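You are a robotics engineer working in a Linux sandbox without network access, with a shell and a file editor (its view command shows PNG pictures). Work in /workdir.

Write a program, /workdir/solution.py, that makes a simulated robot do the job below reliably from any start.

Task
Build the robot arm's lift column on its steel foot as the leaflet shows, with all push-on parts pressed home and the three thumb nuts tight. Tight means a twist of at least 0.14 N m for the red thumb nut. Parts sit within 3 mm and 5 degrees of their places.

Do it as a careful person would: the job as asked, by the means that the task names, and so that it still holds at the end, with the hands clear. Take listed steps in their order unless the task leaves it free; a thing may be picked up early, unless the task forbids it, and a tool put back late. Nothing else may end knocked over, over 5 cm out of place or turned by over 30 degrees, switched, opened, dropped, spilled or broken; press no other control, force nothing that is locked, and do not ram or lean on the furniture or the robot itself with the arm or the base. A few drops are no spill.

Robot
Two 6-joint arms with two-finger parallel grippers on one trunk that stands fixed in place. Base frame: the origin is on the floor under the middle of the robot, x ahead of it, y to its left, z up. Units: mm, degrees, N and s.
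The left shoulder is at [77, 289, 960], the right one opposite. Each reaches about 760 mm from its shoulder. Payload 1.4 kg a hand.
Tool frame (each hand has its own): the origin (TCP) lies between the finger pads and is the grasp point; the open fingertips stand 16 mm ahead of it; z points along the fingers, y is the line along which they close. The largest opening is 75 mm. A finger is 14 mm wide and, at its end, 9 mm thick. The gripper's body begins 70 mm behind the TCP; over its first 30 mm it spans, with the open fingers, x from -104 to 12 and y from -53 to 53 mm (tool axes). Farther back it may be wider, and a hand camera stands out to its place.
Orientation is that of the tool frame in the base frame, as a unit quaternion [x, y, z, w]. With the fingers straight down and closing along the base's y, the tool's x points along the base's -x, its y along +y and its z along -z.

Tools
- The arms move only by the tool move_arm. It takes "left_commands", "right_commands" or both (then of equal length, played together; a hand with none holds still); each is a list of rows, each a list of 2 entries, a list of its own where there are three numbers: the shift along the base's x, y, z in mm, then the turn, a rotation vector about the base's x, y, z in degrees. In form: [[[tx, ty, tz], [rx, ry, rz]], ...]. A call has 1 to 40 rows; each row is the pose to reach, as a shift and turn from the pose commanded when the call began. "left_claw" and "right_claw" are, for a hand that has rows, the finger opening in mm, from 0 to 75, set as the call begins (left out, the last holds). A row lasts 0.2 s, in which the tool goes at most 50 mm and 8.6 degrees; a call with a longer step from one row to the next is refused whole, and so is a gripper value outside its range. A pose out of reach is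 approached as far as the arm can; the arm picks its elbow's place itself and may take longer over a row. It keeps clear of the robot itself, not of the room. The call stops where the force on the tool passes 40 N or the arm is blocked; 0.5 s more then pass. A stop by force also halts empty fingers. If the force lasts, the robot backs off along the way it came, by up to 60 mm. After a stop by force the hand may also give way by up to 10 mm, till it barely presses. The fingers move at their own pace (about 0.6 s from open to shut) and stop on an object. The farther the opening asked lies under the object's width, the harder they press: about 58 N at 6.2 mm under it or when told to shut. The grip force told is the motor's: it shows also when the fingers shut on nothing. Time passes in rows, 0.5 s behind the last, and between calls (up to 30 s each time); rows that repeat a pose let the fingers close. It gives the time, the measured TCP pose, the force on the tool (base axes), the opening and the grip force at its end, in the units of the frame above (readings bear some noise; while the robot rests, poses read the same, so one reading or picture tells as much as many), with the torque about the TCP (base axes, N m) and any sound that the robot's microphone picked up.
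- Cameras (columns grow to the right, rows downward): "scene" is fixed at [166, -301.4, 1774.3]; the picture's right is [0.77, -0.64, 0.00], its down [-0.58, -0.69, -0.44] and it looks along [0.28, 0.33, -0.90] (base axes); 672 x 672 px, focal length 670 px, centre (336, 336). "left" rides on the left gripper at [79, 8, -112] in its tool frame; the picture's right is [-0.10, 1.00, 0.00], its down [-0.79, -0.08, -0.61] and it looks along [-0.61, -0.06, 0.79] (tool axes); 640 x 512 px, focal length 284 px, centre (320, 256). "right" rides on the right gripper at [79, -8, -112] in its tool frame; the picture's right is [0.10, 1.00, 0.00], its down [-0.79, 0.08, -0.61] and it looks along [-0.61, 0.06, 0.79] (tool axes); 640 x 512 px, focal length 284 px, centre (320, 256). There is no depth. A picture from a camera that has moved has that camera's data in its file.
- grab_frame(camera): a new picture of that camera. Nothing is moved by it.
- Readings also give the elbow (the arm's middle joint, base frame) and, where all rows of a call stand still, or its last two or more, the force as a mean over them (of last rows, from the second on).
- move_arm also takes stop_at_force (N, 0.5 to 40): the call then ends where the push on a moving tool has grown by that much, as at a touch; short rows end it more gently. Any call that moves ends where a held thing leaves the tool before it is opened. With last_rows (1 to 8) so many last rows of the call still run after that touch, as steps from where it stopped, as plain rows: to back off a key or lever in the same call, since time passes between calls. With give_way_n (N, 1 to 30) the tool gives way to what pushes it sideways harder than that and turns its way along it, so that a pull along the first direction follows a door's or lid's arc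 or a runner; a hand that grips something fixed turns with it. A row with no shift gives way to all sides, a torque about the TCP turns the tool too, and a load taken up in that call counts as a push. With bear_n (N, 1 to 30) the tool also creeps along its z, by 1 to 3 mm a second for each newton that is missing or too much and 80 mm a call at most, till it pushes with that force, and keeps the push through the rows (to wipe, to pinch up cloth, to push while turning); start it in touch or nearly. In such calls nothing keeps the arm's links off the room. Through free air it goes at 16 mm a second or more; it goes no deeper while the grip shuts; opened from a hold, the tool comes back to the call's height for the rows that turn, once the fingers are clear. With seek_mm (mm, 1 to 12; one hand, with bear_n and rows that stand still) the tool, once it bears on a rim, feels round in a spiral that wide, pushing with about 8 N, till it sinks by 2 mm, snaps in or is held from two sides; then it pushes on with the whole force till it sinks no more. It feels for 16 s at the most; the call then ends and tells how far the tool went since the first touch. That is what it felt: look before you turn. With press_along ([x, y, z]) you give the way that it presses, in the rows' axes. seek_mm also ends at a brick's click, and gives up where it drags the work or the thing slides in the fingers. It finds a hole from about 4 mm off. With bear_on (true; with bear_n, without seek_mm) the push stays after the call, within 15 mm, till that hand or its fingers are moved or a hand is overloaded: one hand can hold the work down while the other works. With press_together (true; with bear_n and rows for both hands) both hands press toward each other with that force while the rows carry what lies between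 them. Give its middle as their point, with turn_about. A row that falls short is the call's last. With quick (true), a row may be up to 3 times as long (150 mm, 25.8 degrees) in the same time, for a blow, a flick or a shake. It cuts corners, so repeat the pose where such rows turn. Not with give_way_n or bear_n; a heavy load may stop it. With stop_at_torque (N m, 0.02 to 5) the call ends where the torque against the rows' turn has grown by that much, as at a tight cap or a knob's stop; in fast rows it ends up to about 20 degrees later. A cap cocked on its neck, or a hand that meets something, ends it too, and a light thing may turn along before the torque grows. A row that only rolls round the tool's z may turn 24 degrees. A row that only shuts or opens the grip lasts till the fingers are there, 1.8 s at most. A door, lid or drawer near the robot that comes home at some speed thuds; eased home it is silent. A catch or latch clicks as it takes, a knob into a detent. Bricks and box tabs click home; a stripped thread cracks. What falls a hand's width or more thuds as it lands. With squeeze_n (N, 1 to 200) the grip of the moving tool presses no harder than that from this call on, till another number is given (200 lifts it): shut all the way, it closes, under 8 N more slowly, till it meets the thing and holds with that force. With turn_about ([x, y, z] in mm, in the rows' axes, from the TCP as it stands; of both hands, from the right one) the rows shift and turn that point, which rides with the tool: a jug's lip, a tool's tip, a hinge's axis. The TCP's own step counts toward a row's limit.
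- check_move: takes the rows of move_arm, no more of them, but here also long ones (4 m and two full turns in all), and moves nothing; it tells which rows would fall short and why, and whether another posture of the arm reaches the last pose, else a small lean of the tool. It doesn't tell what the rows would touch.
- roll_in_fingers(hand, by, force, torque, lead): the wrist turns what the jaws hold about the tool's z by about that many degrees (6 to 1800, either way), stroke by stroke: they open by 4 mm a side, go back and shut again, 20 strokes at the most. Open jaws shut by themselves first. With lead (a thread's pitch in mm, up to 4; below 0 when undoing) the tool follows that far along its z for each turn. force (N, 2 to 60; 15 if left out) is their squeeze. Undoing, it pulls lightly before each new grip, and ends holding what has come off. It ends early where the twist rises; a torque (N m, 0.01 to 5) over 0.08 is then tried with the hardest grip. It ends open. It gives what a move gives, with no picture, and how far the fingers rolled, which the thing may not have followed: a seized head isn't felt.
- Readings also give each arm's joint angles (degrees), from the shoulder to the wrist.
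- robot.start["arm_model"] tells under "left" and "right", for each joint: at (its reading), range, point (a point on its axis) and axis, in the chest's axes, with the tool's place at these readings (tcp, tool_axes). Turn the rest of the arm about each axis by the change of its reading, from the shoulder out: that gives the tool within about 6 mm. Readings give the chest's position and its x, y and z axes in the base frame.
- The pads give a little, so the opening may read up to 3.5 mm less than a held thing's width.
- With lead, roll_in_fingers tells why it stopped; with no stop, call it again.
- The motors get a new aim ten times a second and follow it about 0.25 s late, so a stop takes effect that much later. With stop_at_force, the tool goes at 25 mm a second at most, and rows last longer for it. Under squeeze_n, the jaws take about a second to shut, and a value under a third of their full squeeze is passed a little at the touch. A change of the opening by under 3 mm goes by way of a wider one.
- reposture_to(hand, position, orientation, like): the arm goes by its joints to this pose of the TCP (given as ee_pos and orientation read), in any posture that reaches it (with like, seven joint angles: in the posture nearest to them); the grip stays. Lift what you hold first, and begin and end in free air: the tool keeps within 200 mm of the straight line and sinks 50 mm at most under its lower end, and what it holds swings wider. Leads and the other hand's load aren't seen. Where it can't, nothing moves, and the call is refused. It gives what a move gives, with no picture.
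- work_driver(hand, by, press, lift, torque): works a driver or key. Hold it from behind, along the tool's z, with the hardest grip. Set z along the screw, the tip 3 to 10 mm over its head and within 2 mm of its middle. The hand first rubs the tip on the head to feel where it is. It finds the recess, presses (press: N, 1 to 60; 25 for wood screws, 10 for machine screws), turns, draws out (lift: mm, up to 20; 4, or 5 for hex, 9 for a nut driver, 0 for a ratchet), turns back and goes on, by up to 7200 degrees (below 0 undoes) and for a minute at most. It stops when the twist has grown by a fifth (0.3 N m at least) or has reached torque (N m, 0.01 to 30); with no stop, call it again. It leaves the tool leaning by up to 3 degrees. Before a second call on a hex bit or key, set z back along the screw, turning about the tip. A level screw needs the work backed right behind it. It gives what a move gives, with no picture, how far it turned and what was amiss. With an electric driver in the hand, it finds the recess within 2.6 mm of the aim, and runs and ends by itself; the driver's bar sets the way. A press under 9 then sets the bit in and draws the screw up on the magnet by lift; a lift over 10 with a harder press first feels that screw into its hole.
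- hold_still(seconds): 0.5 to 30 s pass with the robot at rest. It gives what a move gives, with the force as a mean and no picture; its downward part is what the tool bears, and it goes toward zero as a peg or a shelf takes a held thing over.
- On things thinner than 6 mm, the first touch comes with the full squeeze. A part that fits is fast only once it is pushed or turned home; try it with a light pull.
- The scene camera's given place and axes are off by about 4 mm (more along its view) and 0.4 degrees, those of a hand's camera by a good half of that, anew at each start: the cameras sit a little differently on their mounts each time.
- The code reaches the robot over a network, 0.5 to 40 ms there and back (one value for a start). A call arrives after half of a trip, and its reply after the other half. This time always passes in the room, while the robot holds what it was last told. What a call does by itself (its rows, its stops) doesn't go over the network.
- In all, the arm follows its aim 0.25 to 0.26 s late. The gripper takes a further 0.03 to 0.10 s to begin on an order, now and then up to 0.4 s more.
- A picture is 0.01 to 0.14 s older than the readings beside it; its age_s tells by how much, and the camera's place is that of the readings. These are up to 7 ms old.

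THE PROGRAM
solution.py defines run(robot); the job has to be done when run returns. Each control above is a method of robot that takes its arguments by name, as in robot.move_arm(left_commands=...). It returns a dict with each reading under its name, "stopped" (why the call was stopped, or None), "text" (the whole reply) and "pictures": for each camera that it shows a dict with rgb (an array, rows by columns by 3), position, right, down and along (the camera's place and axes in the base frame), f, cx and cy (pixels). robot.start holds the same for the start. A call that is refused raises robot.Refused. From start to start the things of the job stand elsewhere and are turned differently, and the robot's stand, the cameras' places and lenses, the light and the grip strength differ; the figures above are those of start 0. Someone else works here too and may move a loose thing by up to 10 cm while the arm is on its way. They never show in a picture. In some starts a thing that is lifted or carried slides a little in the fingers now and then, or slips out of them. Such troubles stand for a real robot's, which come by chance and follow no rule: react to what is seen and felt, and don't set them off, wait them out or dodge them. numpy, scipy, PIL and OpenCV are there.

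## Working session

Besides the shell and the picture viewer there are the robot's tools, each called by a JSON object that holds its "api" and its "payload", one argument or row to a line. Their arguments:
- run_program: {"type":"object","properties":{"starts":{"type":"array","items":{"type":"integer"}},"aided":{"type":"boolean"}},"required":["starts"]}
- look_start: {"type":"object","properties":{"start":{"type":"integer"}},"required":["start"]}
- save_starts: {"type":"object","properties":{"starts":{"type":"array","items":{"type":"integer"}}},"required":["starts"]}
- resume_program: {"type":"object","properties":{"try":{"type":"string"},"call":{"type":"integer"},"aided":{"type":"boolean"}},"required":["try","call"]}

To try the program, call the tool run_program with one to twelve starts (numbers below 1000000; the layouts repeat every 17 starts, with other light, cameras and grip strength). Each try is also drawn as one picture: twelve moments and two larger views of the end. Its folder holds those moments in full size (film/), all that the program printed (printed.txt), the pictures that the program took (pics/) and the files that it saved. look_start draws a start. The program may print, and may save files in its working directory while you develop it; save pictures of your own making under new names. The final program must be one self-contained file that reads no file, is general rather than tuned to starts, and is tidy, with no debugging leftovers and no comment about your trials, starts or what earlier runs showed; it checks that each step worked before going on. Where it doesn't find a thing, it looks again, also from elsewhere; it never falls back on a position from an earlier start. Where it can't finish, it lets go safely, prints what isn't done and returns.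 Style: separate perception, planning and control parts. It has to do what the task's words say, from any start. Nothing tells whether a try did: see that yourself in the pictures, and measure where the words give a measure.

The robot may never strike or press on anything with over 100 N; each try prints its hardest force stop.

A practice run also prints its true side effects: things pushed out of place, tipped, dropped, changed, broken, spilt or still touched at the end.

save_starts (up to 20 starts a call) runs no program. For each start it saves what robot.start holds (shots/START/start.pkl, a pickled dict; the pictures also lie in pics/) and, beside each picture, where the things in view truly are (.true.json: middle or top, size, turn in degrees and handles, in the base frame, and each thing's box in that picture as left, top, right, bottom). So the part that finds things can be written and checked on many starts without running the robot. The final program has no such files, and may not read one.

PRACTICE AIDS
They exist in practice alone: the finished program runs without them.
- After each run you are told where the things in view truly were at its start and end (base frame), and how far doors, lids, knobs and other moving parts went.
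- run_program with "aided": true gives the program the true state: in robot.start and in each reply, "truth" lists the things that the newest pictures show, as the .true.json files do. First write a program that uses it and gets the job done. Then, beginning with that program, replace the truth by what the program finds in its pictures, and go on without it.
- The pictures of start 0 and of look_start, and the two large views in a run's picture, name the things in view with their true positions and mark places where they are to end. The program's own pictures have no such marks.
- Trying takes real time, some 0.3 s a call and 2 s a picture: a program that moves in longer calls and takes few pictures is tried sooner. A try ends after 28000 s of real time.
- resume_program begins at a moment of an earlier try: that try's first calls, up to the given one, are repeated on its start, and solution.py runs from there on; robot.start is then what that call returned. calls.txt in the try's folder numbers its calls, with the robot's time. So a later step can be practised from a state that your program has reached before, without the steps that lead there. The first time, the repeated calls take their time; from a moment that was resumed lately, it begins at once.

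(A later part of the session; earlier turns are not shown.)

View /workdir/runs/002_start0/film.png

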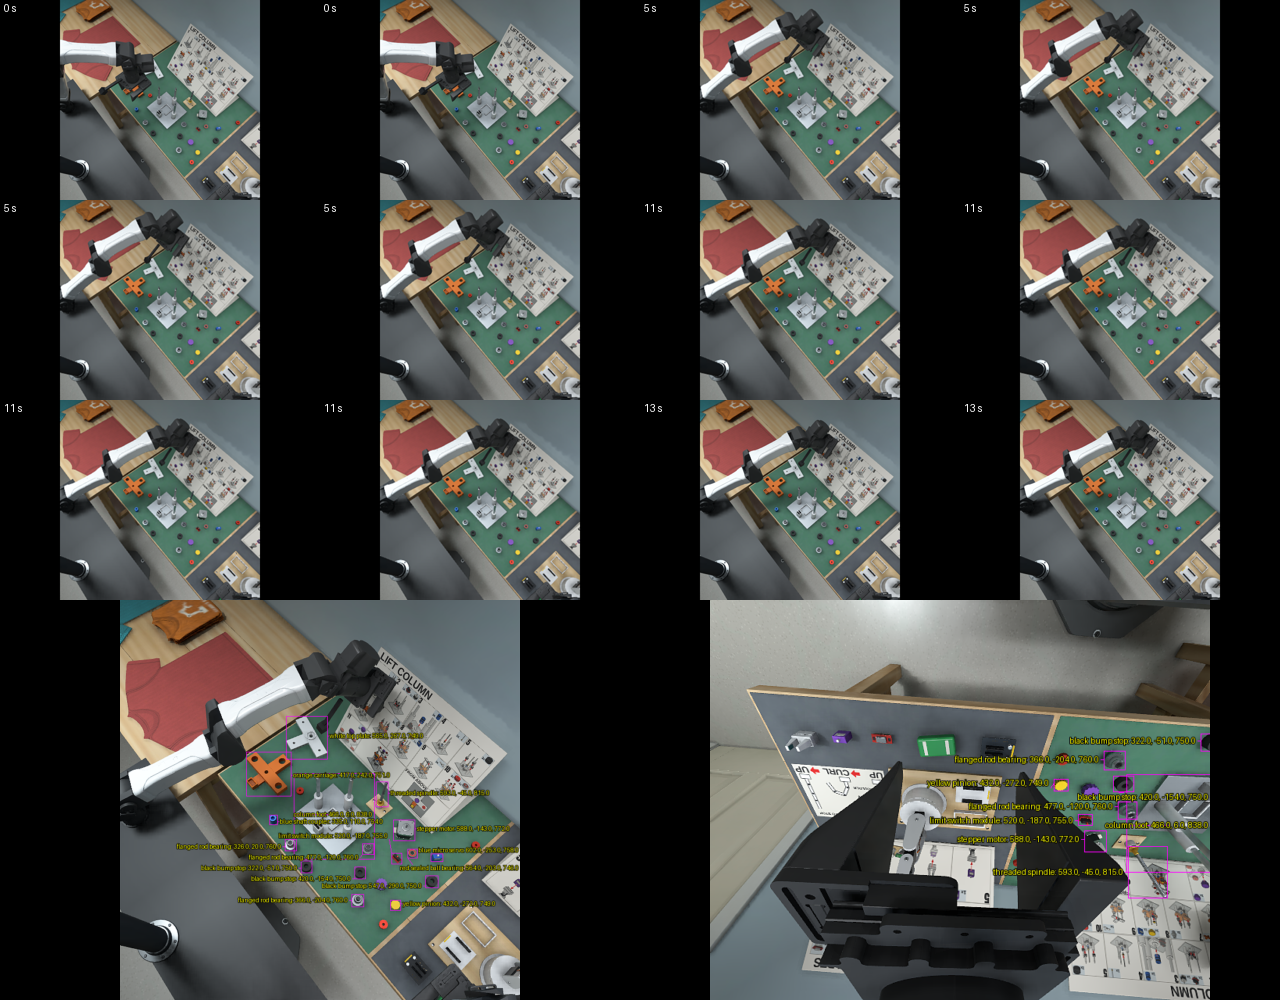

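```bash
cd /workdir; python3 -c "
import cv2, numpy as np
f=lambda n: cv2.rotate(cv2.imread(f'runs/002_start0/pics/{n:03d}_left.png'),cv2.ROTATE_180)
cv2.imwrite('tmp/a.png', np.vstack([np.hstack([f(3),f(20),f(23)])]))
cv2.imwrite('tmp/b.png', cv2.resize(f(29)[180:512,0:640],None,fx=3,fy=3,interpolation=cv2.INTER_CUBIC))
"
```

```text
(no output)
```

View /workdir/tmp/a.png

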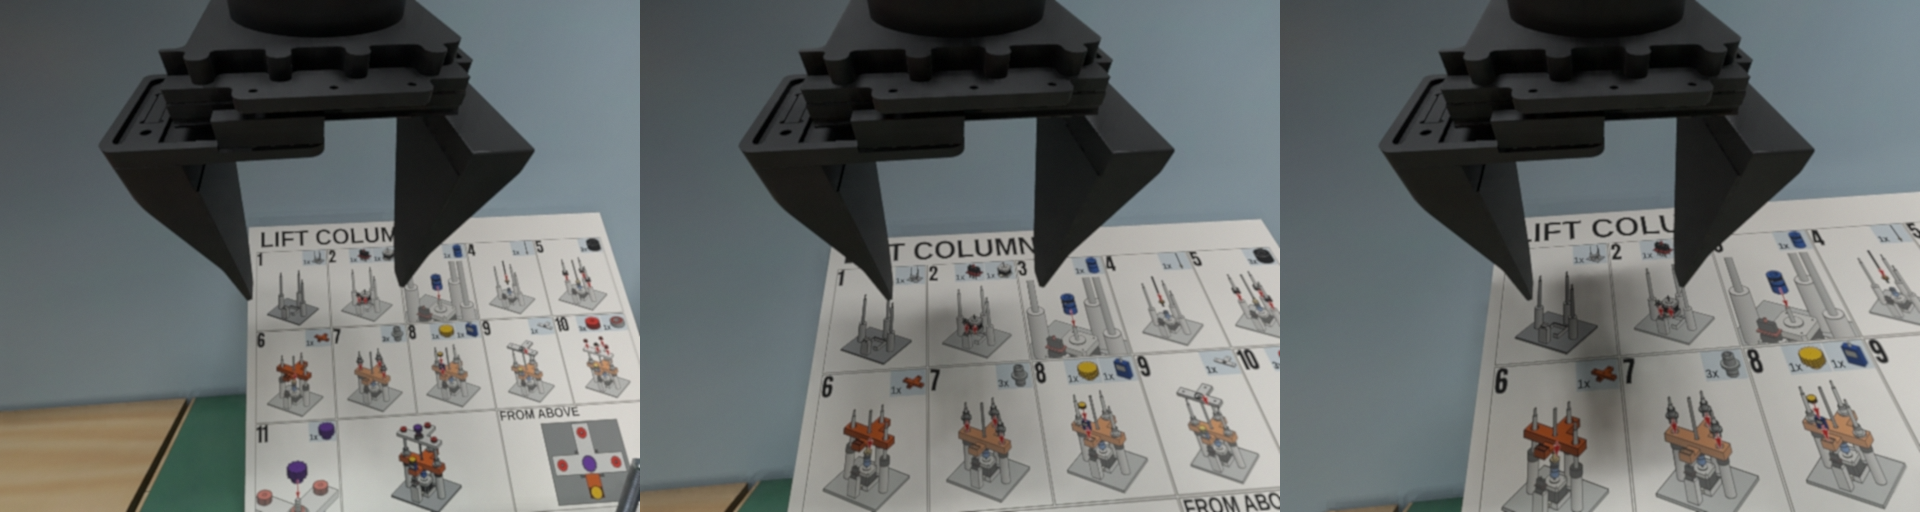

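View /workdir/tmp/b.png

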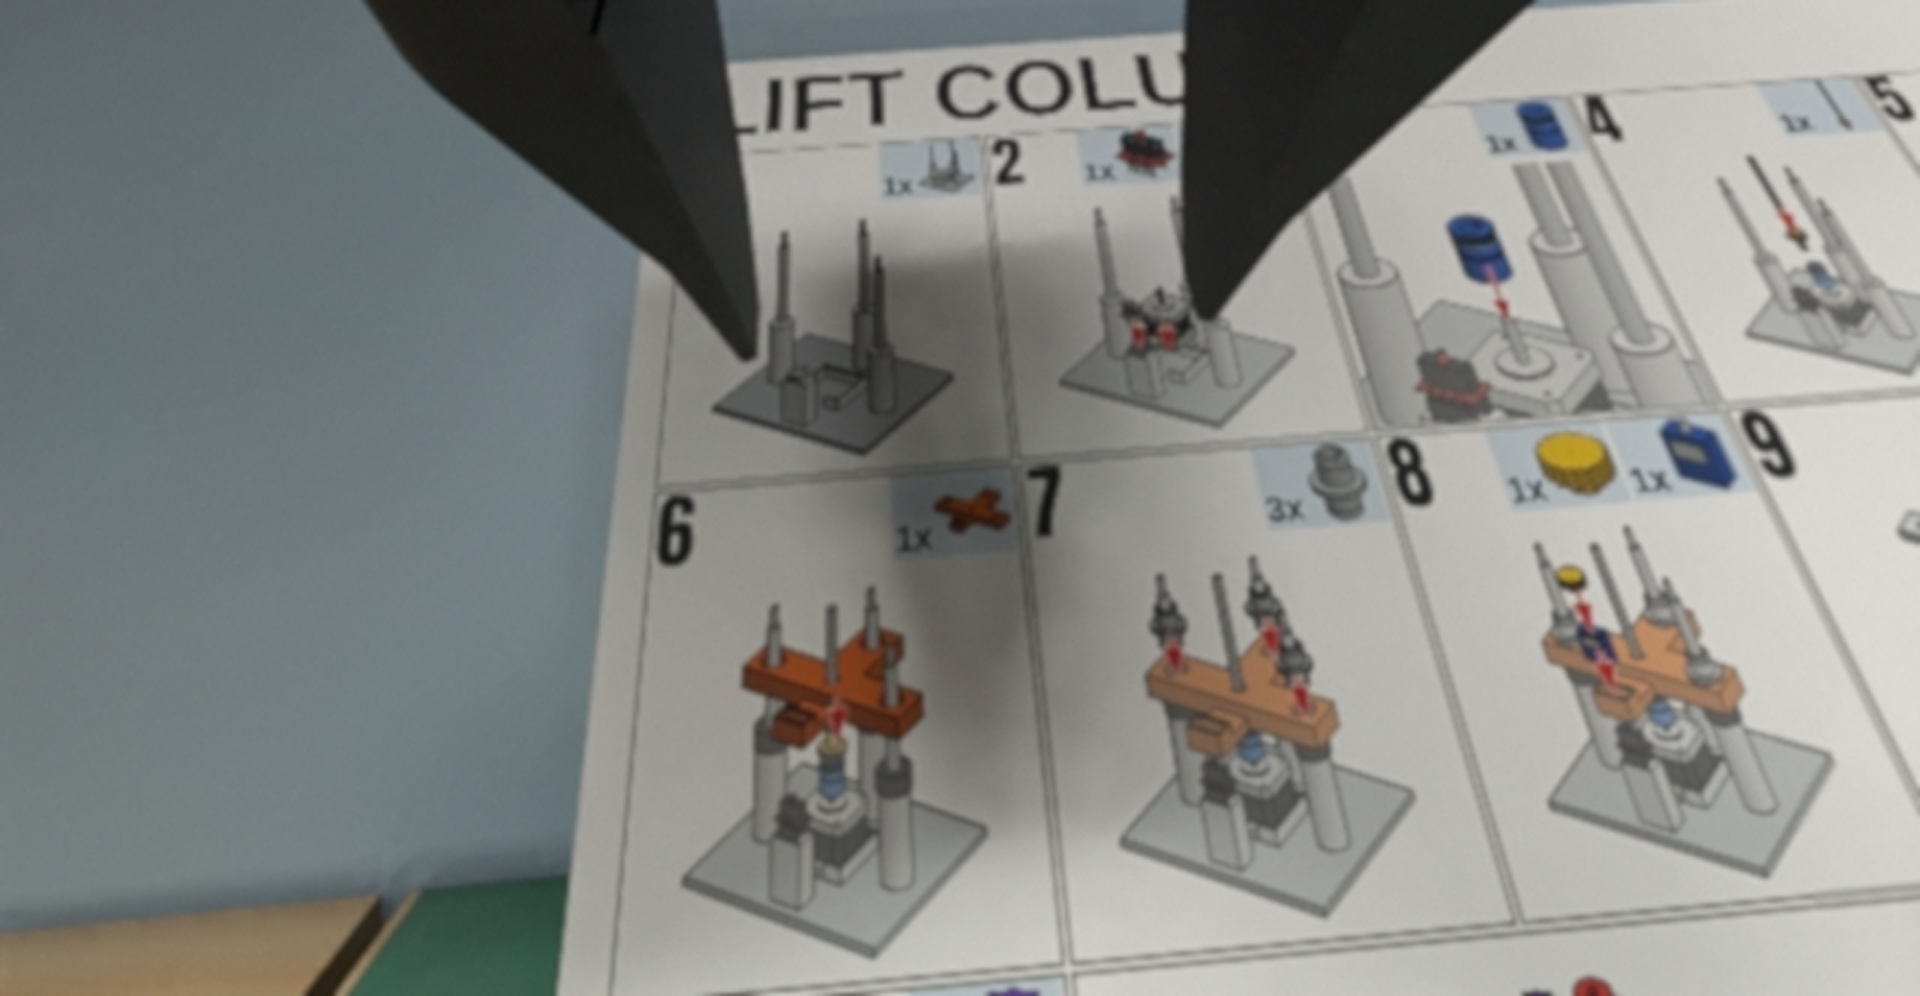

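```bash
mkdir -p /workdir/dev; cd /workdir/dev; cat > kin0.py <<'EOF'
import numpy as np, pickle
from scipy.spatial.transform import Rotation as Rot
def rotm(ax,deg):
    return Rot.from_rotvec(np.asarray(ax)*np.radians(deg)).as_matrix()
class Arm:
    def __init__(s,m,chest):
        idx=[0,1,3,4,5,6]
        s.at=np.array(m['at'])[idx]; s.rng=np.array(m['range'])[idx]
        s.pt=np.array(m['point'])[idx]+chest; s.ax=np.array(m['axis'])[idx]; s.ax/=np.linalg.norm(s.ax,axis=1)[:,None]
        s.tcp=np.array(m['tcp'])+chest; s.R=np.array(m['tool_axes']).T
    def fk(s,q,full=False):
        R=np.eye(3); t=np.zeros(3); P=[];A=[]
        for i in range(6):
            P.append(R@s.pt[i]+t); A.append(R@s.ax[i])
            r=rotm(s.ax[i],q[i]-s.at[i])
            t=t+R@(s.pt[i]-r@s.pt[i]); R=R@r
        if full: return R@s.tcp+t,R@s.R,np.array(P),np.array(A)
        return R@s.tcp+t,R@s.R
if __name__=='__main__':
    np.set_printoptions(precision=2,suppress=True,linewidth=150)
    for st in (0,3,9):
      d=pickle.load(open(f'../shots/{st}/start.pkl','rb'))
      for h in ('left','right'):
        a=Arm(d['arm_model'][h],np.array(d['chest position']))
        p,R,P,A=a.fk([0,0,90,90,90,0],True)
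        print(st,h,p);print(R);print(np.hstack([P,A]))
EOF
python3 kin0.py
```

```text
0 left [ 281.01  299.99 1043.51]
[[-1. -0. -0.]
 [-0.  1.  0.]
 [ 0.  0. -1.]]
[[  60.    300.    918.9     0.      0.     -1.  ]
 [  80.    300.    959.8     0.      1.      0.  ]
 [  80.06  299.96 1223.8     0.      1.     -0.  ]
 [ 325.01  299.96 1283.83    0.      1.     -0.  ]
 [ 364.49  299.97 1209.74    1.     -0.     -0.  ]
 [ 324.95  300.   1174.53    0.     -0.      1.  ]]
0 right [ 280.99 -300.03 1043.53]
[[-1. -0. -0.]
 [ 0.  1. -0.]
 [ 0. -0. -1.]]
[[  60.   -300.    918.9     0.      0.      1.  ]
 [  80.03 -299.98  959.8     0.      1.      0.  ]
 [  80.06 -299.99 1223.83    0.      1.      0.  ]
 [ 325.03 -300.02 1283.77    0.      1.      0.  ]
 [ 364.49 -299.98 1209.75   -1.      0.      0.  ]
 [ 324.98 -300.01 1174.46   -0.     -0.     -1.  ]]
3 left [ 281.07  300.1  1043.71]
[[-1. -0. -0.]
 [-0.  1.  0.]
 [-0.  0. -1.]]
[[  60.1   300.1   919.1     0.      0.     -1.  ]
 [  80.08  300.12  960.     -0.      1.      0.  ]
 [  80.1   300.11 1223.99   -0.      1.     -0.  ]
 [ 325.11  300.09 1283.96   -0.      1.      0.  ]
 [ 364.65  300.14 1210.01    1.      0.     -0.  ]
 [ 325.11  300.15 1174.66    0.     -0.      1.  ]]
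3 right [ 281.09 -299.96 1043.72]
[[-1. -0. -0.]
 [-0.  1. -0.]
 [ 0. -0. -1.]]
[[  60.1  -299.9   919.1     0.      0.      1.  ]
 [  80.14 -299.89  960.      0.      1.      0.  ]
 [  80.06 -299.9  1223.95    0.      1.     -0.  ]
 [ 325.11 -299.91 1283.99    0.      1.      0.  ]
 [ 364.63 -299.93 1209.98   -1.      0.      0.  ]
 [ 325.09 -299.95 1174.69   -0.     -0.     -1.  ]]
9 left [ 280.94  299.83 1043.73]
[[-1.  0. -0.]
 [ 0.  1.  0.]
 [ 0.  0. -1.]]
[[  60.    299.8   919.1     0.      0.     -1.  ]
 [  80.    299.81  960.      0.      1.      0.  ]
 [  80.05  299.77 1223.98    0.      1.      0.  ]
 [ 324.96  299.75 1283.98    0.      1.      0.  ]
 [ 364.48  299.76 1210.03    1.     -0.     -0.  ]
 [ 324.98  299.83 1174.68    0.     -0.      1.  ]]
9 right [ 281.   -300.19 1043.65]
[[-1.  0.  0.]
 [ 0.  1. -0.]
 [-0. -0. -1.]]
[[  60.   -300.2   919.1     0.      0.      1.  ]
 [  79.98 -300.23  960.      0.      1.      0.  ]
 [  80.01 -300.21 1223.98    0.      1.      0.  ]
 [ 324.95 -300.18 1284.01    0.      1.     -0.  ]
 [ 364.46 -300.21 1210.     -1.      0.     -0.  ]
 [ 325.01 -300.23 1174.71    0.     -0.     -1.  ]]
```

```bash
cd /workdir/dev; cat > kin1.py <<'EOF'
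import numpy as np
from scipy.spatial.transform import Rotation as Rot
LIM=np.array([[-148,173],[-88,118],[2,175],[-88,88],[2,178],[-118,118.]])
def ik(side,p,R):
    # side=+1 left, -1 right ; p (...,3), R (...,3,3)
    W=p+R@np.array([-44,0,-166.3])
    dx=W[...,0]-60; dy=W[...,1]-300*side
    az=np.arctan2(dy,dx); r=np.hypot(dx,dy)
    u=np.stack([np.cos(az),np.sin(az),0*az],-1); v=np.stack([-np.sin(az),np.cos(az),0*az],-1)
    z=R[...,2]; zu=(z*u).sum(-1); zv=(z*v).sum(-1)
    pitch=np.arctan2(zu,-z[...,2]); yaw=np.arcsin(zv)
    d=np.sin(pitch)[...,None]*u; d[...,2]=-np.cos(pitch)
    f=np.cos(pitch)[...,None]*u; f[...,2]=np.sin(pitch)
    g=np.cross(z,-f)
    roll=np.arctan2((R[...,0]*g).sum(-1),-(R[...,0]*f).sum(-1))
    a=r-74*np.sin(pitch)-20; b=W[...,2]+74*np.cos(pitch)-959.9
    L1,L2=264,np.hypot(245,60); D=np.hypot(a,b)
    c=(L1**2+L2**2-D**2)/(2*L1*L2)
    ok=c>-1
    inner=np.arccos(np.clip(c,-1,1))
    q2=np.arctan2(a,b)-np.arccos(np.clip((L1**2+D**2-L2**2)/(2*L1*D),-1,1))
    q3=np.pi/2-(inner-np.pi/2-np.arctan2(60,245))
    q4=np.pi/2-pitch-q2-(q3-np.pi/2)
    q=np.degrees(np.stack([-side*az,q2,q3,q4,np.pi/2+side*yaw,-side*roll],-1))
    m=np.minimum(q-LIM[:,0],LIM[:,1]-q).min(-1)
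    return q,np.where(ok,m,-99),D
def tool(az,tilt,lean=0):
    # az: heading of the hand (0: body away from robot along +x), tilt about tool y
    return (Rot.from_euler('z',az,degrees=True)*Rot.from_euler('y',-tilt,degrees=True)*Rot.from_euler('x',lean,degrees=True)*Rot.from_quat([0,1,0,0])).as_matrix()
if __name__=='__main__':
    np.set_printoptions(precision=1,suppress=True,linewidth=190)
    for s,p,q in ((1,[315,110,981],[0.002,1,-0.003,0]),(-1,[262.7,-461.4,1016.4],[0.002, 1.0, -0.004, 0.002]),(1,[694.9, 140.3, 961.5],[0.003, 0.901, 0.008, 0.433])):
        print(ik(s,np.array(p,float),Rot.from_quat(q).as_matrix()))
    print('max radial reach from the base axis (rows z, columns tilt)')
    tilts=[0,5,10,15,20,25,30,35,40,45,50,60,70,80,90]
    for az in (0,60,90,110):
      print('heading',az,tilts)
      for z in (750,780,810,840,870,900,925,950,975,1000,1030,1060):
        row=[]
        for t in tilts:
            rr=np.arange(200,800,2.)
            best=0
            p=np.stack([60+rr,300+0*rr,z+0*rr],-1)
            q,m,D=ik(1,p,np.broadcast_to(tool(az,t),(len(rr),3,3)))
            ok=(m>0)&(D<512)
            row.append('%3d-%3d'%(rr[ok].min(),rr[ok].max()) if ok.any() else '   -   ')
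        print('%4d'%z,' '.join(row))
EOF
python3 kin1.py
```

```text
(array([32.3, 18. , 83.4, 78.4, 89.7, 32.1]), array(9.6), np.float64(423.8018559689916))
(array([-33.1,   5. ,  91. ,  83.5,  90.3, -32.8]), array(4.5), np.float64(403.4171606870105))
(array([ 16.9,  65.4,  20.6,  44.1, 103.8,  10.1]), array(18.6), np.float64(515.3342717290584))
max radial reach from the base axis (rows z, columns tilt)
heading 0 [0, 5, 10, 15, 20, 25, 30, 35, 40, 45, 50, 60, 70, 80, 90]
 750 200-486 200-508 200-528 200-550 200-570 200-592 200-612 206-632 226-652 244-670 258-686 326-714 420-734 508-744 582-744
 780 200-484 200-504 200-526 200-546 200-568 200-590 200-610 200-632 220-650 242-670 262-686 290-716 390-738 488-752 572-752
 810 200-478 200-500 200-520 200-542 200-564 200-586 200-606 200-628 200-648 228-668 252-686 292-718 350-742 462-756 556-760
 840 200-472 200-494 200-514 200-536 200-558 200-580 200-602 200-622 200-644 200-664 228-682 282-716 316-742 426-758 534-766
 870 200-464 200-484 200-506 200-528 200-550 200-572 200-594 200-616 200-636 200-658 200-678 258-712 310-740 370-760 506-770
 900 200-452 200-474 200-496 200-516 200-538 200-562 200-584 200-606 200-628 200-650 200-670 200-708 288-738 332-760 464-772
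 925 200-436 200-464 200-484 200-506 200-528 200-552 200-574 200-598 200-620 200-642 200-664 200-702 208-734 318-758 408-772
 950 200-416 200-448 200-472 200-494 200-516 200-540 200-564 200-586 200-610 200-632 200-654 200-696 200-728 290-754 340-770
 975 200-390 200-426 200-458 200-480 200-504 200-526 200-550 200-574 200-598 200-622 200-644 200-686 200-722 222-750 322-768
1000 200-354 200-396 200-434 200-464 200-488 200-512 200-536 200-560 200-586 200-610 200-634 200-678 200-714 210-744 238-764
1030 200-274 200-346 200-396 200-436 200-466 200-490 200-516 200-542 200-566 200-592 200-616 200-664 200-704 200-736 226-758
1060    -       -    200-334 200-394 200-436 200-466 200-492 200-518 200-546 200-572 200-598 200-648 200-690 200-726 210-750
heading 60 [0, 5, 10, 15, 20, 25, 30, 35, 40, 45, 50, 60, 70, 80, 90]
 750 200-506 200-518 200-530 200-540 200-550 200-560 200-570 200-578 200-588 200-596 200-604 200-618 216-634 270-646 474-642
 780 200-504 200-516 200-526 200-536 200-548 200-558 200-566 200-576 200-586 200-594 200-602 200-618 216-636 270-652 462-652
 810 200-500 200-510 200-522 200-532 200-542 200-552 200-562 200-572 200-582 200-590 200-600 200-618 216-636 270-656 444-660
 840 200-494 200-504 200-514 200-526 200-536 200-546 200-556 200-566 200-576 200-586 200-596 200-614 216-634 270-656 422-664
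 870 200-484 200-496 200-506 200-516 200-528 200-538 200-548 200-558 200-568 200-578 200-588 200-610 216-632 270-656 390-668
 900 200-472 200-486 200-496 200-506 200-516 200-528 200-538 200-548 200-560 200-570 200-580 200-602 216-626 270-654 356-670
 925 200-456 200-472 200-486 200-496 200-506 200-518 200-528 200-538 200-550 200-560 200-572 200-596 216-620 270-650 356-670
 950 200-436 200-454 200-468 200-484 200-494 200-506 200-516 200-528 200-538 200-550 200-562 200-586 216-614 270-646 356-670
 975 200-410 200-428 200-446 200-464 200-478 200-492 200-502 200-514 200-526 200-538 200-550 200-576 216-606 270-640 356-668
1000 200-374 200-396 200-418 200-438 200-456 200-472 200-488 200-500 200-512 200-524 200-536 200-564 220-594 270-632 356-664
1030 200-292 200-336 200-368 200-394 200-416 200-438 200-458 200-476 200-490 200-504 200-518 212-546 238-580 276-622 356-658
1060    -       -       -    236-302 206-352 200-384 200-412 200-438 200-460 208-480 214-496 234-526 256-562 288-608 356-650
heading 90 [0, 5, 10, 15, 20, 25, 30, 35, 40, 45, 50, 60, 70, 80, 90]
 750 200-528 200-530 200-530 200-530 200-528 200-528 200-524 200-522 200-516 232-512 290-504 460-486    -       -       -   
 780 200-526 200-526 200-526 200-526 200-526 200-524 200-522 200-518 200-514 232-510 290-504 460-480    -       -       -   
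 810 200-522 200-522 200-522 200-522 200-520 200-520 200-518 200-514 200-510 232-506 290-500 460-468    -       -       -   
 840 200-514 200-516 200-516 200-516 200-514 200-512 200-512 200-508 200-506 232-498 290-488    -       -       -       -   
 870 200-506 200-506 200-506 200-506 200-506 200-504 200-502 200-498 200-492 232-484 290-472    -       -       -       -   
 900 200-494 200-494 200-494 200-492 200-492 200-488 200-484 200-480 200-474 232-464 290-448    -       -       -       -   
 925 200-478 200-478 200-478 200-476 200-474 200-470 200-466 200-460 200-452 232-440 290-420    -       -       -       -   
 950 200-458 200-458 200-456 200-454 200-452 200-448 200-442 200-434 200-422 232-406 290-376    -       -       -       -   
 975 200-432 200-430 200-428 200-426 200-422 200-416 200-408 200-396 200-378 244-344    -       -       -       -       -   
1000 200-394 200-394 200-390 200-386 200-380 200-370 206-356 246-326    -       -       -       -       -       -       -   
1030 212-314 216-310 230-298    -       -       -       -       -       -       -       -       -       -       -       -   
1060    -       -       -       -       -       -       -       -       -       -       -       -       -       -       -   
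heading 110 [0, 5, 10, 15, 20, 25, 30, 35, 40, 45, 50, 60, 70, 80, 90]
 750 200-544 200-538 200-530 200-522 200-514 276-506    -       -       -       -       -       -       -       -       -   
 780 200-540 200-534 200-528 200-520 200-512 276-502    -       -       -       -       -       -       -       -       -   
 810 200-536 200-530 200-522 200-514 200-506 276-496    -       -       -       -       -       -       -       -       -   
 840 200-530 200-524 200-516 200-508 200-496 276-484    -       -       -       -       -       -       -       -       -   
 870 200-522 200-514 200-506 200-494 200-482 276-466    -       -       -       -       -       -       -       -       -   
 900 200-510 200-500 200-488 200-474 200-460 276-442    -       -       -       -       -       -       -       -       -   
 925 200-494 200-482 200-468 200-454 200-436 276-416    -       -       -       -       -       -       -       -       -   
 950 200-474 200-460 200-444 200-426 200-406 276-380    -       -       -       -       -       -       -       -       -   
 975 200-446 200-430 200-412 200-388 200-360 276-316    -       -       -       -       -       -       -       -       -   
1000 200-410 200-388 200-362 206-322    -       -       -       -       -       -       -       -       -       -       -   
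1030 228-330    -       -       -       -       -       -       -       -       -       -       -       -       -       -   
1060    -       -       -       -       -       -       -       -       -       -       -       -       -       -       -   
```

```bash
cd /workdir/dev; cat > base0.py <<'EOF'
import os, sys, time, pickle
import numpy as np
from scipy.spatial.transform import Rotation as Rot
from kin1 import ik, tool
np.set_printoptions(precision=1,suppress=True,linewidth=190)
SIDE={'left':1,'right':-1}
class Bot:
    def __init__(s,robot):
        s.robot=robot; s.st=robot.start; s.log=[]
        s.cmd={h:s.meas(h) for h in SIDE}
    def meas(s,h):
        return np.array(s.st[h+'_ee_pos']),Rot.from_quat(s.st[h+'_orientation']).as_matrix()
    def after(s,h,st):
        s.st=st
        if st['stopped'] or any('out of reach' in k for k in st):
            print('  !!',st['stopped'],[ (k,v) for k,v in st.items() if 'out of reach' in k])
            s.cmd[h]=s.meas(h)
    def go(s,h,p,R,claw=None,step=40,hold=0,verbose=True,**kw):
        p=np.array(p,float)
        q,m,D=ik(SIDE[h],p,R)
        if m<0 or D>514: print('unreachable',h,p,q,D); return False
        p0,R0=s.cmd[h]; d=p-p0; rv=np.degrees(Rot.from_matrix(R@R0.T).as_rotvec())
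        n=int(max(np.linalg.norm(d)/step,np.linalg.norm(rv)/7))+1
        rows=[[list(d*(i+1)/n),list(rv*(i+1)/n)] for i in range(n)]
        rows+=[rows[-1]]*hold
        kw[h+'_commands']=rows
        if claw is not None: kw[h+'_claw']=claw
        s.cmd[h]=(p,R)
        s.after(h,s.robot.move_arm(**kw))
        pm,Rm=s.meas(h)
        if verbose: print(h,'t',s.st['clock'],'cmd',p,'err',pm-p,np.degrees(Rot.from_matrix(Rm@R.T).as_rotvec()),'dq',np.array(s.st[h+'_joint angles'])[[0,1,3,4,5,6]]-q,'F',s.st[h+'_contact_force'],'w',s.st[h+'_grip_width'])
        return True
    def snap(s,cam,tag=''):
        r=s.robot.grab_frame(camera=cam)
        s.log.append(dict(tag=tag,cam=cam,pic=r['pictures'][cam],truth=r.get('truth'),st={k:v for k,v in s.st.items() if k!='pictures'},cmd=dict(s.cmd)))
        return r['pictures'][cam]
    def save(s):
        pickle.dump(s.log,open('log.pkl','wb'))
def azim(h,p):
    return np.degrees(np.arctan2(p[1]-300*SIDE[h],p[0]-60))
EOF
cd ..; cat > solution.py <<'EOF'
import sys; sys.path.insert(0,'/workdir/dev')
from base0 import *
def run(robot):
    b=Bot(robot)
    T={t['name']:t for t in robot.start['truth']}
    f=np.array(T['column foot']['centre'])
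    for h in ('left','right'):
        az=azim(h,f); u=np.array([np.cos(np.radians(az)),np.sin(np.radians(az)),0])
        for back,z,t,da in ((120,980,0,0),(60,975,15,0),(0,975,25,0),(0,970,30,30),(0,970,30,-30),(-40,970,35,0),(60,965,15,50),(60,965,15,-50),(100,970,30,0),(120,980,10,0)):
            p=f-back*u; p[2]=z
            if b.go(h,p,tool(az+da,t)): b.snap(h,'foot')
        b.go(h,[250,300*SIDE[h],990],tool(0,0))
    b.snap('scene')
    for name,t in T.items():
        if name=='column foot': continue
        c=np.array(t['centre']); h='left' if c[1]>0 else 'right'
        if np.linalg.norm((c-f)[:2])<150: z=950
        else: z=t['foot_top_z'][1]+45
        az=azim(h,c); u=np.array([np.cos(np.radians(az)),np.sin(np.radians(az)),0])
        p=c+10*u; p[2]=970
        tl=25
        if not b.go(h,p,tool(az,tl)): 
            tl=45
            if not b.go(h,p,tool(az,tl)): continue
        p2=p.copy(); p2[2]=z
        b.go(h,p2,tool(az,10 if np.hypot(c[0]-60,abs(c[1])-300)<500 else 25)); b.snap(h,name)
        b.go(h,p,tool(az,tl))
        b.go(h,[280,250*SIDE[h],990],tool(0,0))
    b.save()
EOF
```

```text
(no output)
```

{"api": "run_program", "payload": {
  "starts": [1,4,13],
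  "aided": true
}}

```text
start 1: the program ran to its end; ended at 110 s after 98 calls; force stops 0; side effects: none; picture: runs/003_start1/film.png
truly, at the start (base frame, mm): column foot middle [352.0, -16.0, 838.0], turned -87.0 degrees; stepper motor middle [503.0, 81.0, 772.0], turned -90.0 degrees; orange carriage middle [316.0, 212.0, 751.0], turned 165.0 degrees; blue micro servo middle [446.0, -290.0, 758.0], turned 83.0 degrees; white top plate middle [481.0, 240.0, 749.0], turned -90.0 degrees; red-sealed ball bearing middle [438.0, -201.0, 746.0], turned 16.0 degrees; black bump stop middle [500.0, -261.0, 750.0], turned -119.0 degrees; flanged rod bearing middle [331.0, -186.0, 760.0], turned 14.0 degrees; black bump stop middle [235.0, 86.0, 750.0], turned 79.0 degrees; flanged rod bearing middle [312.0, -305.0, 760.0], turned -38.0 degrees; black bump stop middle [439.0, -147.0, 750.0], turned 143.0 degrees; flanged rod bearing middle [243.0, -297.0, 760.0], turned 5.0 degrees; blue shaft coupler middle [257.0, -243.0, 754.0], turned -141.0 degrees; threaded spindle middle [493.0, -45.0, 815.0], turned -90.0 degrees; limit switch module middle [239.0, -64.0, 755.0], turned 16.0 degrees; yellow pinion middle [504.0, -203.0, 749.0], turned 81.0 degrees
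truly, at the end (base frame, mm): column foot middle [352.0, -16.0, 838.0], turned -87.0 degrees; stepper motor middle [503.0, 81.0, 772.0], turned -90.0 degrees; orange carriage middle [316.0, 212.0, 751.0], turned 165.0 degrees; blue micro servo middle [446.0, -290.0, 758.0], turned 83.0 degrees; white top plate middle [481.0, 240.0, 749.0], turned -90.0 degrees; red-sealed ball bearing middle [438.0, -201.0, 746.0], turned 16.0 degrees; black bump stop middle [500.0, -261.0, 750.0], turned -119.0 degrees; flanged rod bearing middle [331.0, -186.0, 760.0], turned 14.0 degrees; black bump stop middle [235.0, 86.0, 750.0], turned 79.0 degrees; flanged rod bearing middle [312.0, -305.0, 760.0], turned -38.0 degrees; black bump stop middle [439.0, -147.0, 750.0], turned 143.0 degrees; flanged rod bearing middle [243.0, -297.0, 760.0], turned 5.0 degrees; blue shaft coupler middle [257.0, -243.0, 754.0], turned -141.0 degrees; threaded spindle middle [493.0, -45.0, 815.0], turned -90.0 degrees; limit switch module middle [239.0, -64.0, 755.0], turned 16.0 degrees; yellow pinion middle [504.0, -203.0, 749.0], turned 81.0 degrees
2] F [-2.6, 0.8, -1.2] w 74.9
right t 83.4 cmd [ 253.  -296.8  970. ] err [-0.3  0.3 -0.8] [ 0.   0.4 -0.1] dq [ 0.1  0.3 -0.   0.1  0.1  0.1] F [-1.1, -0.5, -1.6] w 74.9
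right t 84.8 cmd [ 280. -250.  990.] err [-0.5  0.2 -0.8] [-0.1  0.   0.2] dq [ 0.2 -0.1  0.3 -0.2  0.1 -0. ] F [-2.4, -0.5, -1.0] w 74.9
right t 86.3 cmd [ 266.6 -240.2  970. ] err [ 0.9  0.4 -1.4] [ 0.   0.  -0.3] dq [ 0.1  0.2  0.2 -0.4  0.1  0.5] F [3.3, -0.5, 1.8] w 74.9
right t 87.6 cmd [ 266.6 -240.2  812. ] err [ 0.3 -0.2 -1.4] [-0.  -0.1 -0.1] dq [-0.   0.1  0.3 -0.6  0.1  0.2] F [-2.1, 0.3, 0.8] w 74.9
right t 89.0 cmd [ 266.6 -240.2  970. ] err [-0.1  0.7 -2.3] [-0.   0.2 -0.1] dq [ 0.3  0.2  0.5 -0.5  0.1  0.3] F [-0.5, -0.9, -0.7] w 74.9
right t 90.5 cmd [ 280. -250.  990.] err [-0.3  0.3 -1. ] [0. 0. 0.] dq [ 0.1 -0.   0.2 -0.2  0.   0.1] F [-0.9, 0.4, -0.9] w 74.9
right t 93.0 cmd [501.6 -39.9 970. ] err [0.3 1.1 0.2] [-0.  -0.3 -0.1] dq [ 0.1  0.1 -0.1 -0.2  0.3  0.2] F [-6.2, -4.5, -2.0] w 74.9
right t 93.7 cmd [501.6 -39.9 950. ] err [ 0.3  0.2 -1.4] [-0.1 -0.  -0.2] dq [ 0.1  0.   0.2 -0.2  0.2  0.2] F [6.8, 4.1, 1.8] w 74.9
right t 94.5 cmd [501.6 -39.9 970. ] err [-0.   0.6 -1.1] [ 0.1 -0.2 -0.1] dq [ 0.1 -0.3  1.  -0.8  0.2  0.2] F [-4.7, -3.4, -2.8] w 74.9
right t 96.6 cmd [ 280. -250.  990.] err [ 1.   0.6 -0.2] [-0.1 -0.1 -0.1] dq [ 0.1  0.2 -0.1 -0.2  0.1  0.2] F [-0.6, -0.2, -1.1] w 74.9
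right t 99.0 cmd [245. -56. 970.] err [-0.   0.8 -0.4] [ 0.2  0.1 -0.1] dq [-0.1  0.   0.1 -0.3 -0.3  0.1] F [1.5, 0.7, 1.2] w 74.9
right t 100.1 cmd [245. -56. 950.] err [1.2 0.2 0. ] [ 0.   0.  -0.1] dq [-0.1  0.1 -0.1 -0.1  0.  -0. ] F [-2.1, -3.0, -1.1] w 74.9
right t 101.2 cmd [245. -56. 970.] err [-0.1  0.7 -0.9] [-0.2  0.1 -0.1] dq [ 0.1  0.3 -0.1  0.   0.   0.2] F [-0.2, 0.0, -0.4] w 74.9
right t 103.6 cmd [ 280. -250.  990.] err [-0.2  0.9 -0.5] [ 0.3 -0.1  0.1] dq [ 0.1 -0.1  0.3 -0.4 -0.3 -0.1] F [-2.0, 0.1, -0.7] w 74.9
right t 105.3 cmd [ 513.8 -200.9  970. ] err [-1.7 -0.6  0.2] [-0.1  0.  -0.2] dq [-0.  -0.3  0.4  0.   0.1  0.2] F [3.5, -1.0, 1.6] w 74.9
right t 106.8 cmd [ 513.8 -200.9  800. ] err [-0.4  1.7  0.2] [ 0.1 -0.  -0.1] dq [ 0.2  0.  -0.1  0.1  0.   0.3] F [-5.0, -1.5, 0.6] w 74.9
right t 108.4 cmd [ 513.8 -200.9  970. ] err [ 0.6  0.4 -1.6] [-0.   0.3 -0.2] dq [-0.   0.4 -0.3  0.2  0.   0.2] F [0.5, 0.3, -1.7] w 74.9
right t 110.1 cmd [ 280. -250.  990.] err [ 0.6  0.8 -1.1] [-0.2 -0.2  0. ] dq [ 0.3 -0.   0.2 -0.4  0.3  0.3] F [2.8, 0.6, 1.8] w 74.9

start 4: the program ran to its end; ended at 111 s after 97 calls; force stops 0; side effects: none; picture: runs/003_start4/film.png
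truly, at the start (base frame, mm): column foot middle [352.0, -32.0, 838.0], turned -92.0 degrees; stepper motor middle [478.0, 51.0, 772.0], turned -91.0 degrees; orange carriage middle [309.0, 162.0, 751.0], turned 0.0 degrees; blue micro servo middle [480.0, -203.0, 758.0], turned 62.0 degrees; white top plate middle [504.0, 264.0, 749.0], turned -3.0 degrees; red-sealed ball bearing middle [400.0, -248.0, 746.0], turned -107.0 degrees; black bump stop middle [233.0, -108.0, 750.0], turned 153.0 degrees; flanged rod bearing middle [288.0, -195.0, 760.0], turned 48.0 degrees; black bump stop middle [236.0, -6.0, 750.0], turned 148.0 degrees; flanged rod bearing middle [275.0, -269.0, 760.0], turned -90.0 degrees; black bump stop middle [515.0, -284.0, 750.0], turned 51.0 degrees; flanged rod bearing middle [225.0, -337.0, 760.0], turned 154.0 degrees; blue shaft coupler middle [428.0, -346.0, 754.0], turned 44.0 degrees; threaded spindle middle [493.0, -95.0, 815.0], turned -90.0 degrees; limit switch module middle [571.0, -327.0, 755.0], turned -72.0 degrees; yellow pinion middle [312.0, -328.0, 749.0], turned 165.0 degrees
truly, at the end (base frame, mm): column foot middle [352.0, -32.0, 838.0], turned -92.0 degrees; stepper motor middle [478.0, 51.0, 772.0], turned -91.0 degrees; orange carriage middle [309.0, 162.0, 751.0], turned 0.0 degrees; blue micro servo middle [480.0, -203.0, 758.0], turned 62.0 degrees; white top plate middle [504.0, 264.0, 749.0], turned -3.0 degrees; red-sealed ball bearing middle [400.0, -248.0, 746.0], turned -107.0 degrees; black bump stop middle [233.0, -108.0, 750.0], turned 153.0 degrees; flanged rod bearing middle [288.0, -195.0, 760.0], turned 48.0 degrees; black bump stop middle [236.0, -6.0, 750.0], turned 148.0 degrees;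 flanged rod bearing middle [275.0, -269.0, 760.0], turned -90.0 degrees; black bump stop middle [515.0, -284.0, 750.0], turned 51.0 degrees; flanged rod bearing middle [225.0, -337.0, 760.0], turned 154.0 degrees; blue shaft coupler middle [428.0, -346.0, 754.0], turned 44.0 degrees; threaded spindle middle [493.0, -95.0, 815.0], turned -90.0 degrees; limit switch module middle [571.0, -327.0, 755.0], turned -72.0 degrees; yellow pinion middle [312.0, -328.0, 749.0], turned 165.0 degrees
4.3 -13.4  25.7   0.3   0.1] F [0.5, -0.6, 1.7] w 75.2
right t 86.0 cmd [ 234.8 -339.2  970. ] err [ 0.1 -0.1 -1.6] [ 0.1 -0.1 -0.2] dq [-0.3 -0.2  0.6 -0.5 -0.2  0. ] F [0.0, 0.4, -2.3] w 75.2
right t 87.3 cmd [ 280. -250.  990.] err [ 0.2 -1.8 -0.4] [ 0.  -0.5  0.1] dq [-0.3 -0.3  0.4 -0.5  0.1 -0.4] F [-2.2, -0.9, -1.4] w 75.2
right t 88.9 cmd [ 437.9 -347.2  970. ] err [-0.8 -0.7  0.5] [ 0.1 -0.   0.1] dq [-0.2 -0.1  0.   0.1 -0.2 -0.2] F [2.1, 0.6, 1.5] w 75.2
right t 90.2 cmd [ 437.9 -347.2  812. ] err [ 0.5 -0.2  0. ] [ 0.  -0.2  0.1] dq [-0.1 -0.   0.1 -0.3 -0.1 -0.1] F [-0.2, -1.0, -0.7] w 75.2
right t 91.6 cmd [ 437.9 -347.2  970. ] err [ 0.7  0.4 -2.1] [0.1 0.1 0.2] dq [ 0.   0.3  0.1 -0.3 -0.2 -0.1] F [0.0, -0.3, -1.8] w 75.2
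right t 93.2 cmd [ 280. -250.  990.] err [ 1.7  0.7 -1. ] [-0.1 -0.1  0.3] dq [ 0.2  0.3 -0.1 -0.3  0.1 -0.2] F [1.7, 0.3, 1.2] w 75.2
right t 95.2 cmd [502.  -90.7 970. ] err [-0.5  0.6 -0.2] [ 0.2 -0.  -0.2] dq [ 0.1 -0.1  0.3 -0.2  0.   0.3] F [-6.0, -3.0, -2.6] w 75.2
unreachable right [502.  -90.7 930. ] [25.3 65.5 13.8 90.7 90.  -0. ] 517.2066630932228
right t 96.0 cmd [502.  -90.7 970. ] err [-0.2  0.6  0.3] [ 0.2 -0.  -0.2] dq [ 0.1 -0.1  0.2 -0.2  0.   0.3] F [-2.8, -0.7, -0.3] w 75.2
right t 98.0 cmd [ 280. -250.  990.] err [ 1.4  0.9 -0.6] [ 0.2 -0.1  0.1] dq [-0.   0.3 -0.1 -0.3 -0.2 -0.1] F [3.1, 1.4, 1.5] w 75.2
right t 100.1 cmd [ 581.  -327.5  970. ] err [-0.4 -0.3  0.6] [ 0.1 -0.1  0.2] dq [-0.1 -0.2  0.2 -0.2 -0.2 -0.2] F [-6.2, 0.9, -1.6] w 75.2
right t 101.5 cmd [ 581.  -327.5  813. ] err [ 2.1 -0.5  1.5] [ 0.1 -0.2  0.1] dq [-0.1  0.2 -0.6  0.2 -0.2 -0.2] F [-1.7, -0.3, 1.7] w 75.2
right t 102.9 cmd [ 581.  -327.5  970. ] err [ 0.3  0.4 -0.9] [ 0.  -0.1  0.2] dq [ 0.  -0.   0.2 -0.3 -0.1 -0.2] F [-8.1, 0.2, -2.5] w 75.2
right t 105.0 cmd [ 280. -250.  990.] err [ 1.3 -0.7 -0.4] [ 0.3 -0.3  0.3] dq [-0.3 -0.1  0.1 -0.4 -0.2 -0.6] F [3.2, 0.9, 0.7] w 75.2
right t 106.4 cmd [ 321.9 -329.1  970. ] err [-0.  -0.3 -0.7] [0.1 0.2 0. ] dq [-0.2  0.2  0.1 -0.  -0.2 -0.1] F [-2.0, -0.8, -2.2] w 75.2
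right t 107.9 cmd [ 321.9 -329.1  800. ] err [-0.7  0.1 -0.1] [ 0.1  0.  -0.1] dq [-0.1 -0.2  0.2 -0.  -0.1  0.1] F [-3.5, 0.9, 1.1] w 75.2
right t 109.5 cmd [ 321.9 -329.1  970. ] err [-0.6  0.3 -1.2] [ 0.2 -0.2  0.2] dq [-0.1 -0.3  0.5 -0.4 -0.3 -0.2] F [0.0, -0.2, -1.9] w 75.2
right t 110.9 cmd [ 280. -250.  990.] err [-0.2 -0.7 -0.9] [ 0.  -0.3  0.1] dq [-0.1 -0.4  0.6 -0.6  0.1 -0.1] F [-1.9, -0.6, -0.7] w 75.2

start 13: the program ran to its end; ended at 102 s after 82 calls; force stops 0; side effects: none; picture: runs/003_start13/film.png
truly, at the start (base frame, mm): column foot middle [351.0, 166.0, 838.0], turned -86.0 degrees; stepper motor middle [480.0, 252.0, 772.0], turned 60.0 degrees; orange carriage middle [269.0, 384.0, 751.0], turned -126.0 degrees; blue micro servo middle [234.0, 107.0, 758.0], turned -85.0 degrees; white top plate middle [470.0, 374.0, 749.0], turned -89.0 degrees; red-sealed ball bearing middle [503.0, 52.0, 746.0], turned -8.0 degrees; black bump stop middle [220.0, 34.0, 750.0], turned -117.0 degrees; flanged rod bearing middle [232.0, 197.0, 760.0], turned 82.0 degrees; black bump stop middle [319.0, 25.0, 750.0], turned 65.0 degrees; flanged rod bearing middle [373.0, -93.0, 760.0], turned 7.0 degrees; black bump stop middle [356.0, -38.0, 750.0], turned 0.0 degrees; flanged rod bearing middle [439.0, 27.0, 760.0], turned 158.0 degrees; blue shaft coupler middle [512.0, -44.0, 754.0], turned -78.0 degrees; threaded spindle middle [493.0, 105.0, 815.0], turned -90.0 degrees; limit switch module middle [412.0, -141.0, 755.0], turned 23.0 degrees; yellow pinion middle [508.0, -168.0, 748.0], turned 50.0 degrees
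truly, at the end (base frame, mm): column foot middle [351.0, 166.0, 838.0], turned -86.0 degrees; stepper motor middle [480.0, 252.0, 772.0], turned 60.0 degrees; orange carriage middle [269.0, 384.0, 751.0], turned -126.0 degrees; blue micro servo middle [234.0, 107.0, 758.0], turned -85.0 degrees; white top plate middle [470.0, 374.0, 749.0], turned -89.0 degrees; red-sealed ball bearing middle [503.0, 52.0, 746.0], turned -8.0 degrees; black bump stop middle [220.0, 34.0, 750.0], turned -117.0 degrees; flanged rod bearing middle [232.0, 197.0, 760.0], turned 82.0 degrees; black bump stop middle [319.0, 25.0, 750.0], turned 65.0 degrees; flanged rod bearing middle [373.0, -93.0, 760.0], turned 7.0 degrees; black bump stop middle [356.0, -38.0, 750.0], turned 0.0 degrees; flanged rod bearing middle [439.0, 27.0, 760.0], turned 158.0 degrees; blue shaft coupler middle [512.0, -44.0, 754.0], turned -78.0 degrees; threaded spindle middle [488.0, 111.0, 815.0], turned -90.0 degrees; limit switch module middle [412.0, -141.0, 755.0], turned 23.0 degrees; yellow pinion middle [508.0, -168.0, 748.0], turned 50.0 degrees
 [-0.1 -0.3  0.2 -0.2 -0.2  0.2] F [-4.5, 3.5, 1.2] w 75.2
left t 72.7 cmd [447.1  21.2 970. ] err [ 0.8 -0.4 -0.4] [0.2 0.2 0.2] dq [-0.1  0.6 -0.9  0.7  0.   0.2] F [-2.0, 1.2, -1.6] w 75.2
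left t 74.9 cmd [280. 250. 990.] err [ 0.1 -0.7  0.6] [ 0.  -0.1  0.1] dq [ 0.2 -0.1 -0.1  0.   0.   0.3] F [1.2, -0.1, 0.4] w 75.2
right t 77.5 cmd [520.7 -39.1 970. ] err [ 1.7  0.1 -2.1] [ 0.3 -0.1 -0. ] dq [-0.1 -0.5  1.6 -1.3 -0.2 -0. ] F [6.0, 3.9, 1.2] w 75.1
right t 78.9 cmd [520.7 -39.1 812. ] err [1.5 0.7 3.7] [ 0.5 -0.6 -0. ] dq [-0.  -0.5  0.3 -0.5 -0.1  0.1] F [3.0, 0.6, -0.4] w 75.1
right t 80.2 cmd [520.7 -39.1 970. ] err [2.2 1.5 2.9] [ 0.6 -0.8 -0. ] dq [-0.  -0.7  1.  -1.3 -0.1 -0. ] F [-4.7, -3.6, -1.7] w 75.1
right t 82.6 cmd [ 280. -250.  990.] err [0.4 0.3 0.3] [ 0.  -0.1 -0.1] dq [ 0.1 -0.  -0.1  0.   0.   0.1] F [2.1, 0.6, 0.4] w 75.1
left t 84.5 cmd [502.1 100.9 970. ] err [ 0.1  0.4 -0.4] [0.1 0.2 0.4] dq [-0.   0.2 -0.2  0.2  0.1  0.3] F [-5.0, 2.3, -2.0] w 75.2
left t 85.7 cmd [502.1 100.9 930. ] err [ 0.3 -0.3  1. ] [-0.2 -0.2  0. ] dq [-0.  -0.1  0.1 -0.2 -0.1 -0. ] F [-4.2, 2.3, 0.3] w 75.2
left t 86.9 cmd [502.1 100.9 970. ] err [-1.   0.2 -0.8] [0.  0.1 0.1] dq [ 0.1 -0.2  0.5 -0.2  0.   0.1] F [6.3, -1.6, 2.0] w 75.2
left t 88.8 cmd [280. 250. 990.] err [ 0.7  0.5 -0.4] [ 0.   0.  -0.1] dq [-0.1  0.2 -0.1 -0.1  0.  -0.2] F [2.5, -0.6, 1.3] w 75.2
right t 90.4 cmd [ 421.1 -136.9  970. ] err [-0.2  0.4  0. ] [ 0.1 -0.1 -0.4] dq [ 0.1 -0.1  0.2 -0.2  0.3  0.4] F [-4.3, -1.5, -1.7] w 75.1
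right t 91.7 cmd [ 421.1 -136.9  813. ] err [ 0.1 -0.3  0.5] [-0.   0.  -0.2] dq [-0.1 -0.1  0.   0.1  0.   0.1] F [-3.0, -1.9, 0.1] w 75.1
right t 93.1 cmd [ 421.1 -136.9  970. ] err [ 0.3 -0.9 -0.5] [-0.  -0.  -0.1] dq [-0.2 -0.   0.2 -0.1 -0.1 -0.1] F [2.2, 0.3, 1.0] w 75.1
right t 94.6 cmd [ 280. -250.  990.] err [-1.   0.9 -1.4] [ 0.  -0.1 -0.1] dq [ 0.2 -0.2  0.6 -0.4  0.   0.4] F [2.0, -0.3, 0.7] w 75.1
right t 96.6 cmd [ 517.6 -165.2  970. ] err [ 1.  -0.5  0.9] [-0.  -0.3 -0.1] dq [-0.  -0.2  0.2 -0.3  0.2  0. ] F [-5.2, -1.9, -2.6] w 75.1
right t 98.1 cmd [ 517.6 -165.2  804. ] err [1.4 0.4 1.1] [ 0.3 -0.4 -0.2] dq [-0.1 -0.2  0.  -0.3 -0.2  0.1] F [2.0, 1.5, -1.1] w 75.1
right t 99.7 cmd [ 517.6 -165.2  970. ] err [ 0.9 -0.  -0.9] [ 0.   0.2 -0.2] dq [-0.   0.4 -0.5  0.3  0.   0.1] F [-3.9, -0.6, -1.4] w 75.1
right t 101.7 cmd [ 280. -250.  990.] err [ 0.4  0.1 -0.4] [ 0.  -0.1 -0.1] dq [-0.   0.1  0.  -0.2  0.   0.1] F [2.3, 0.6, 2.1] w 75.1
```

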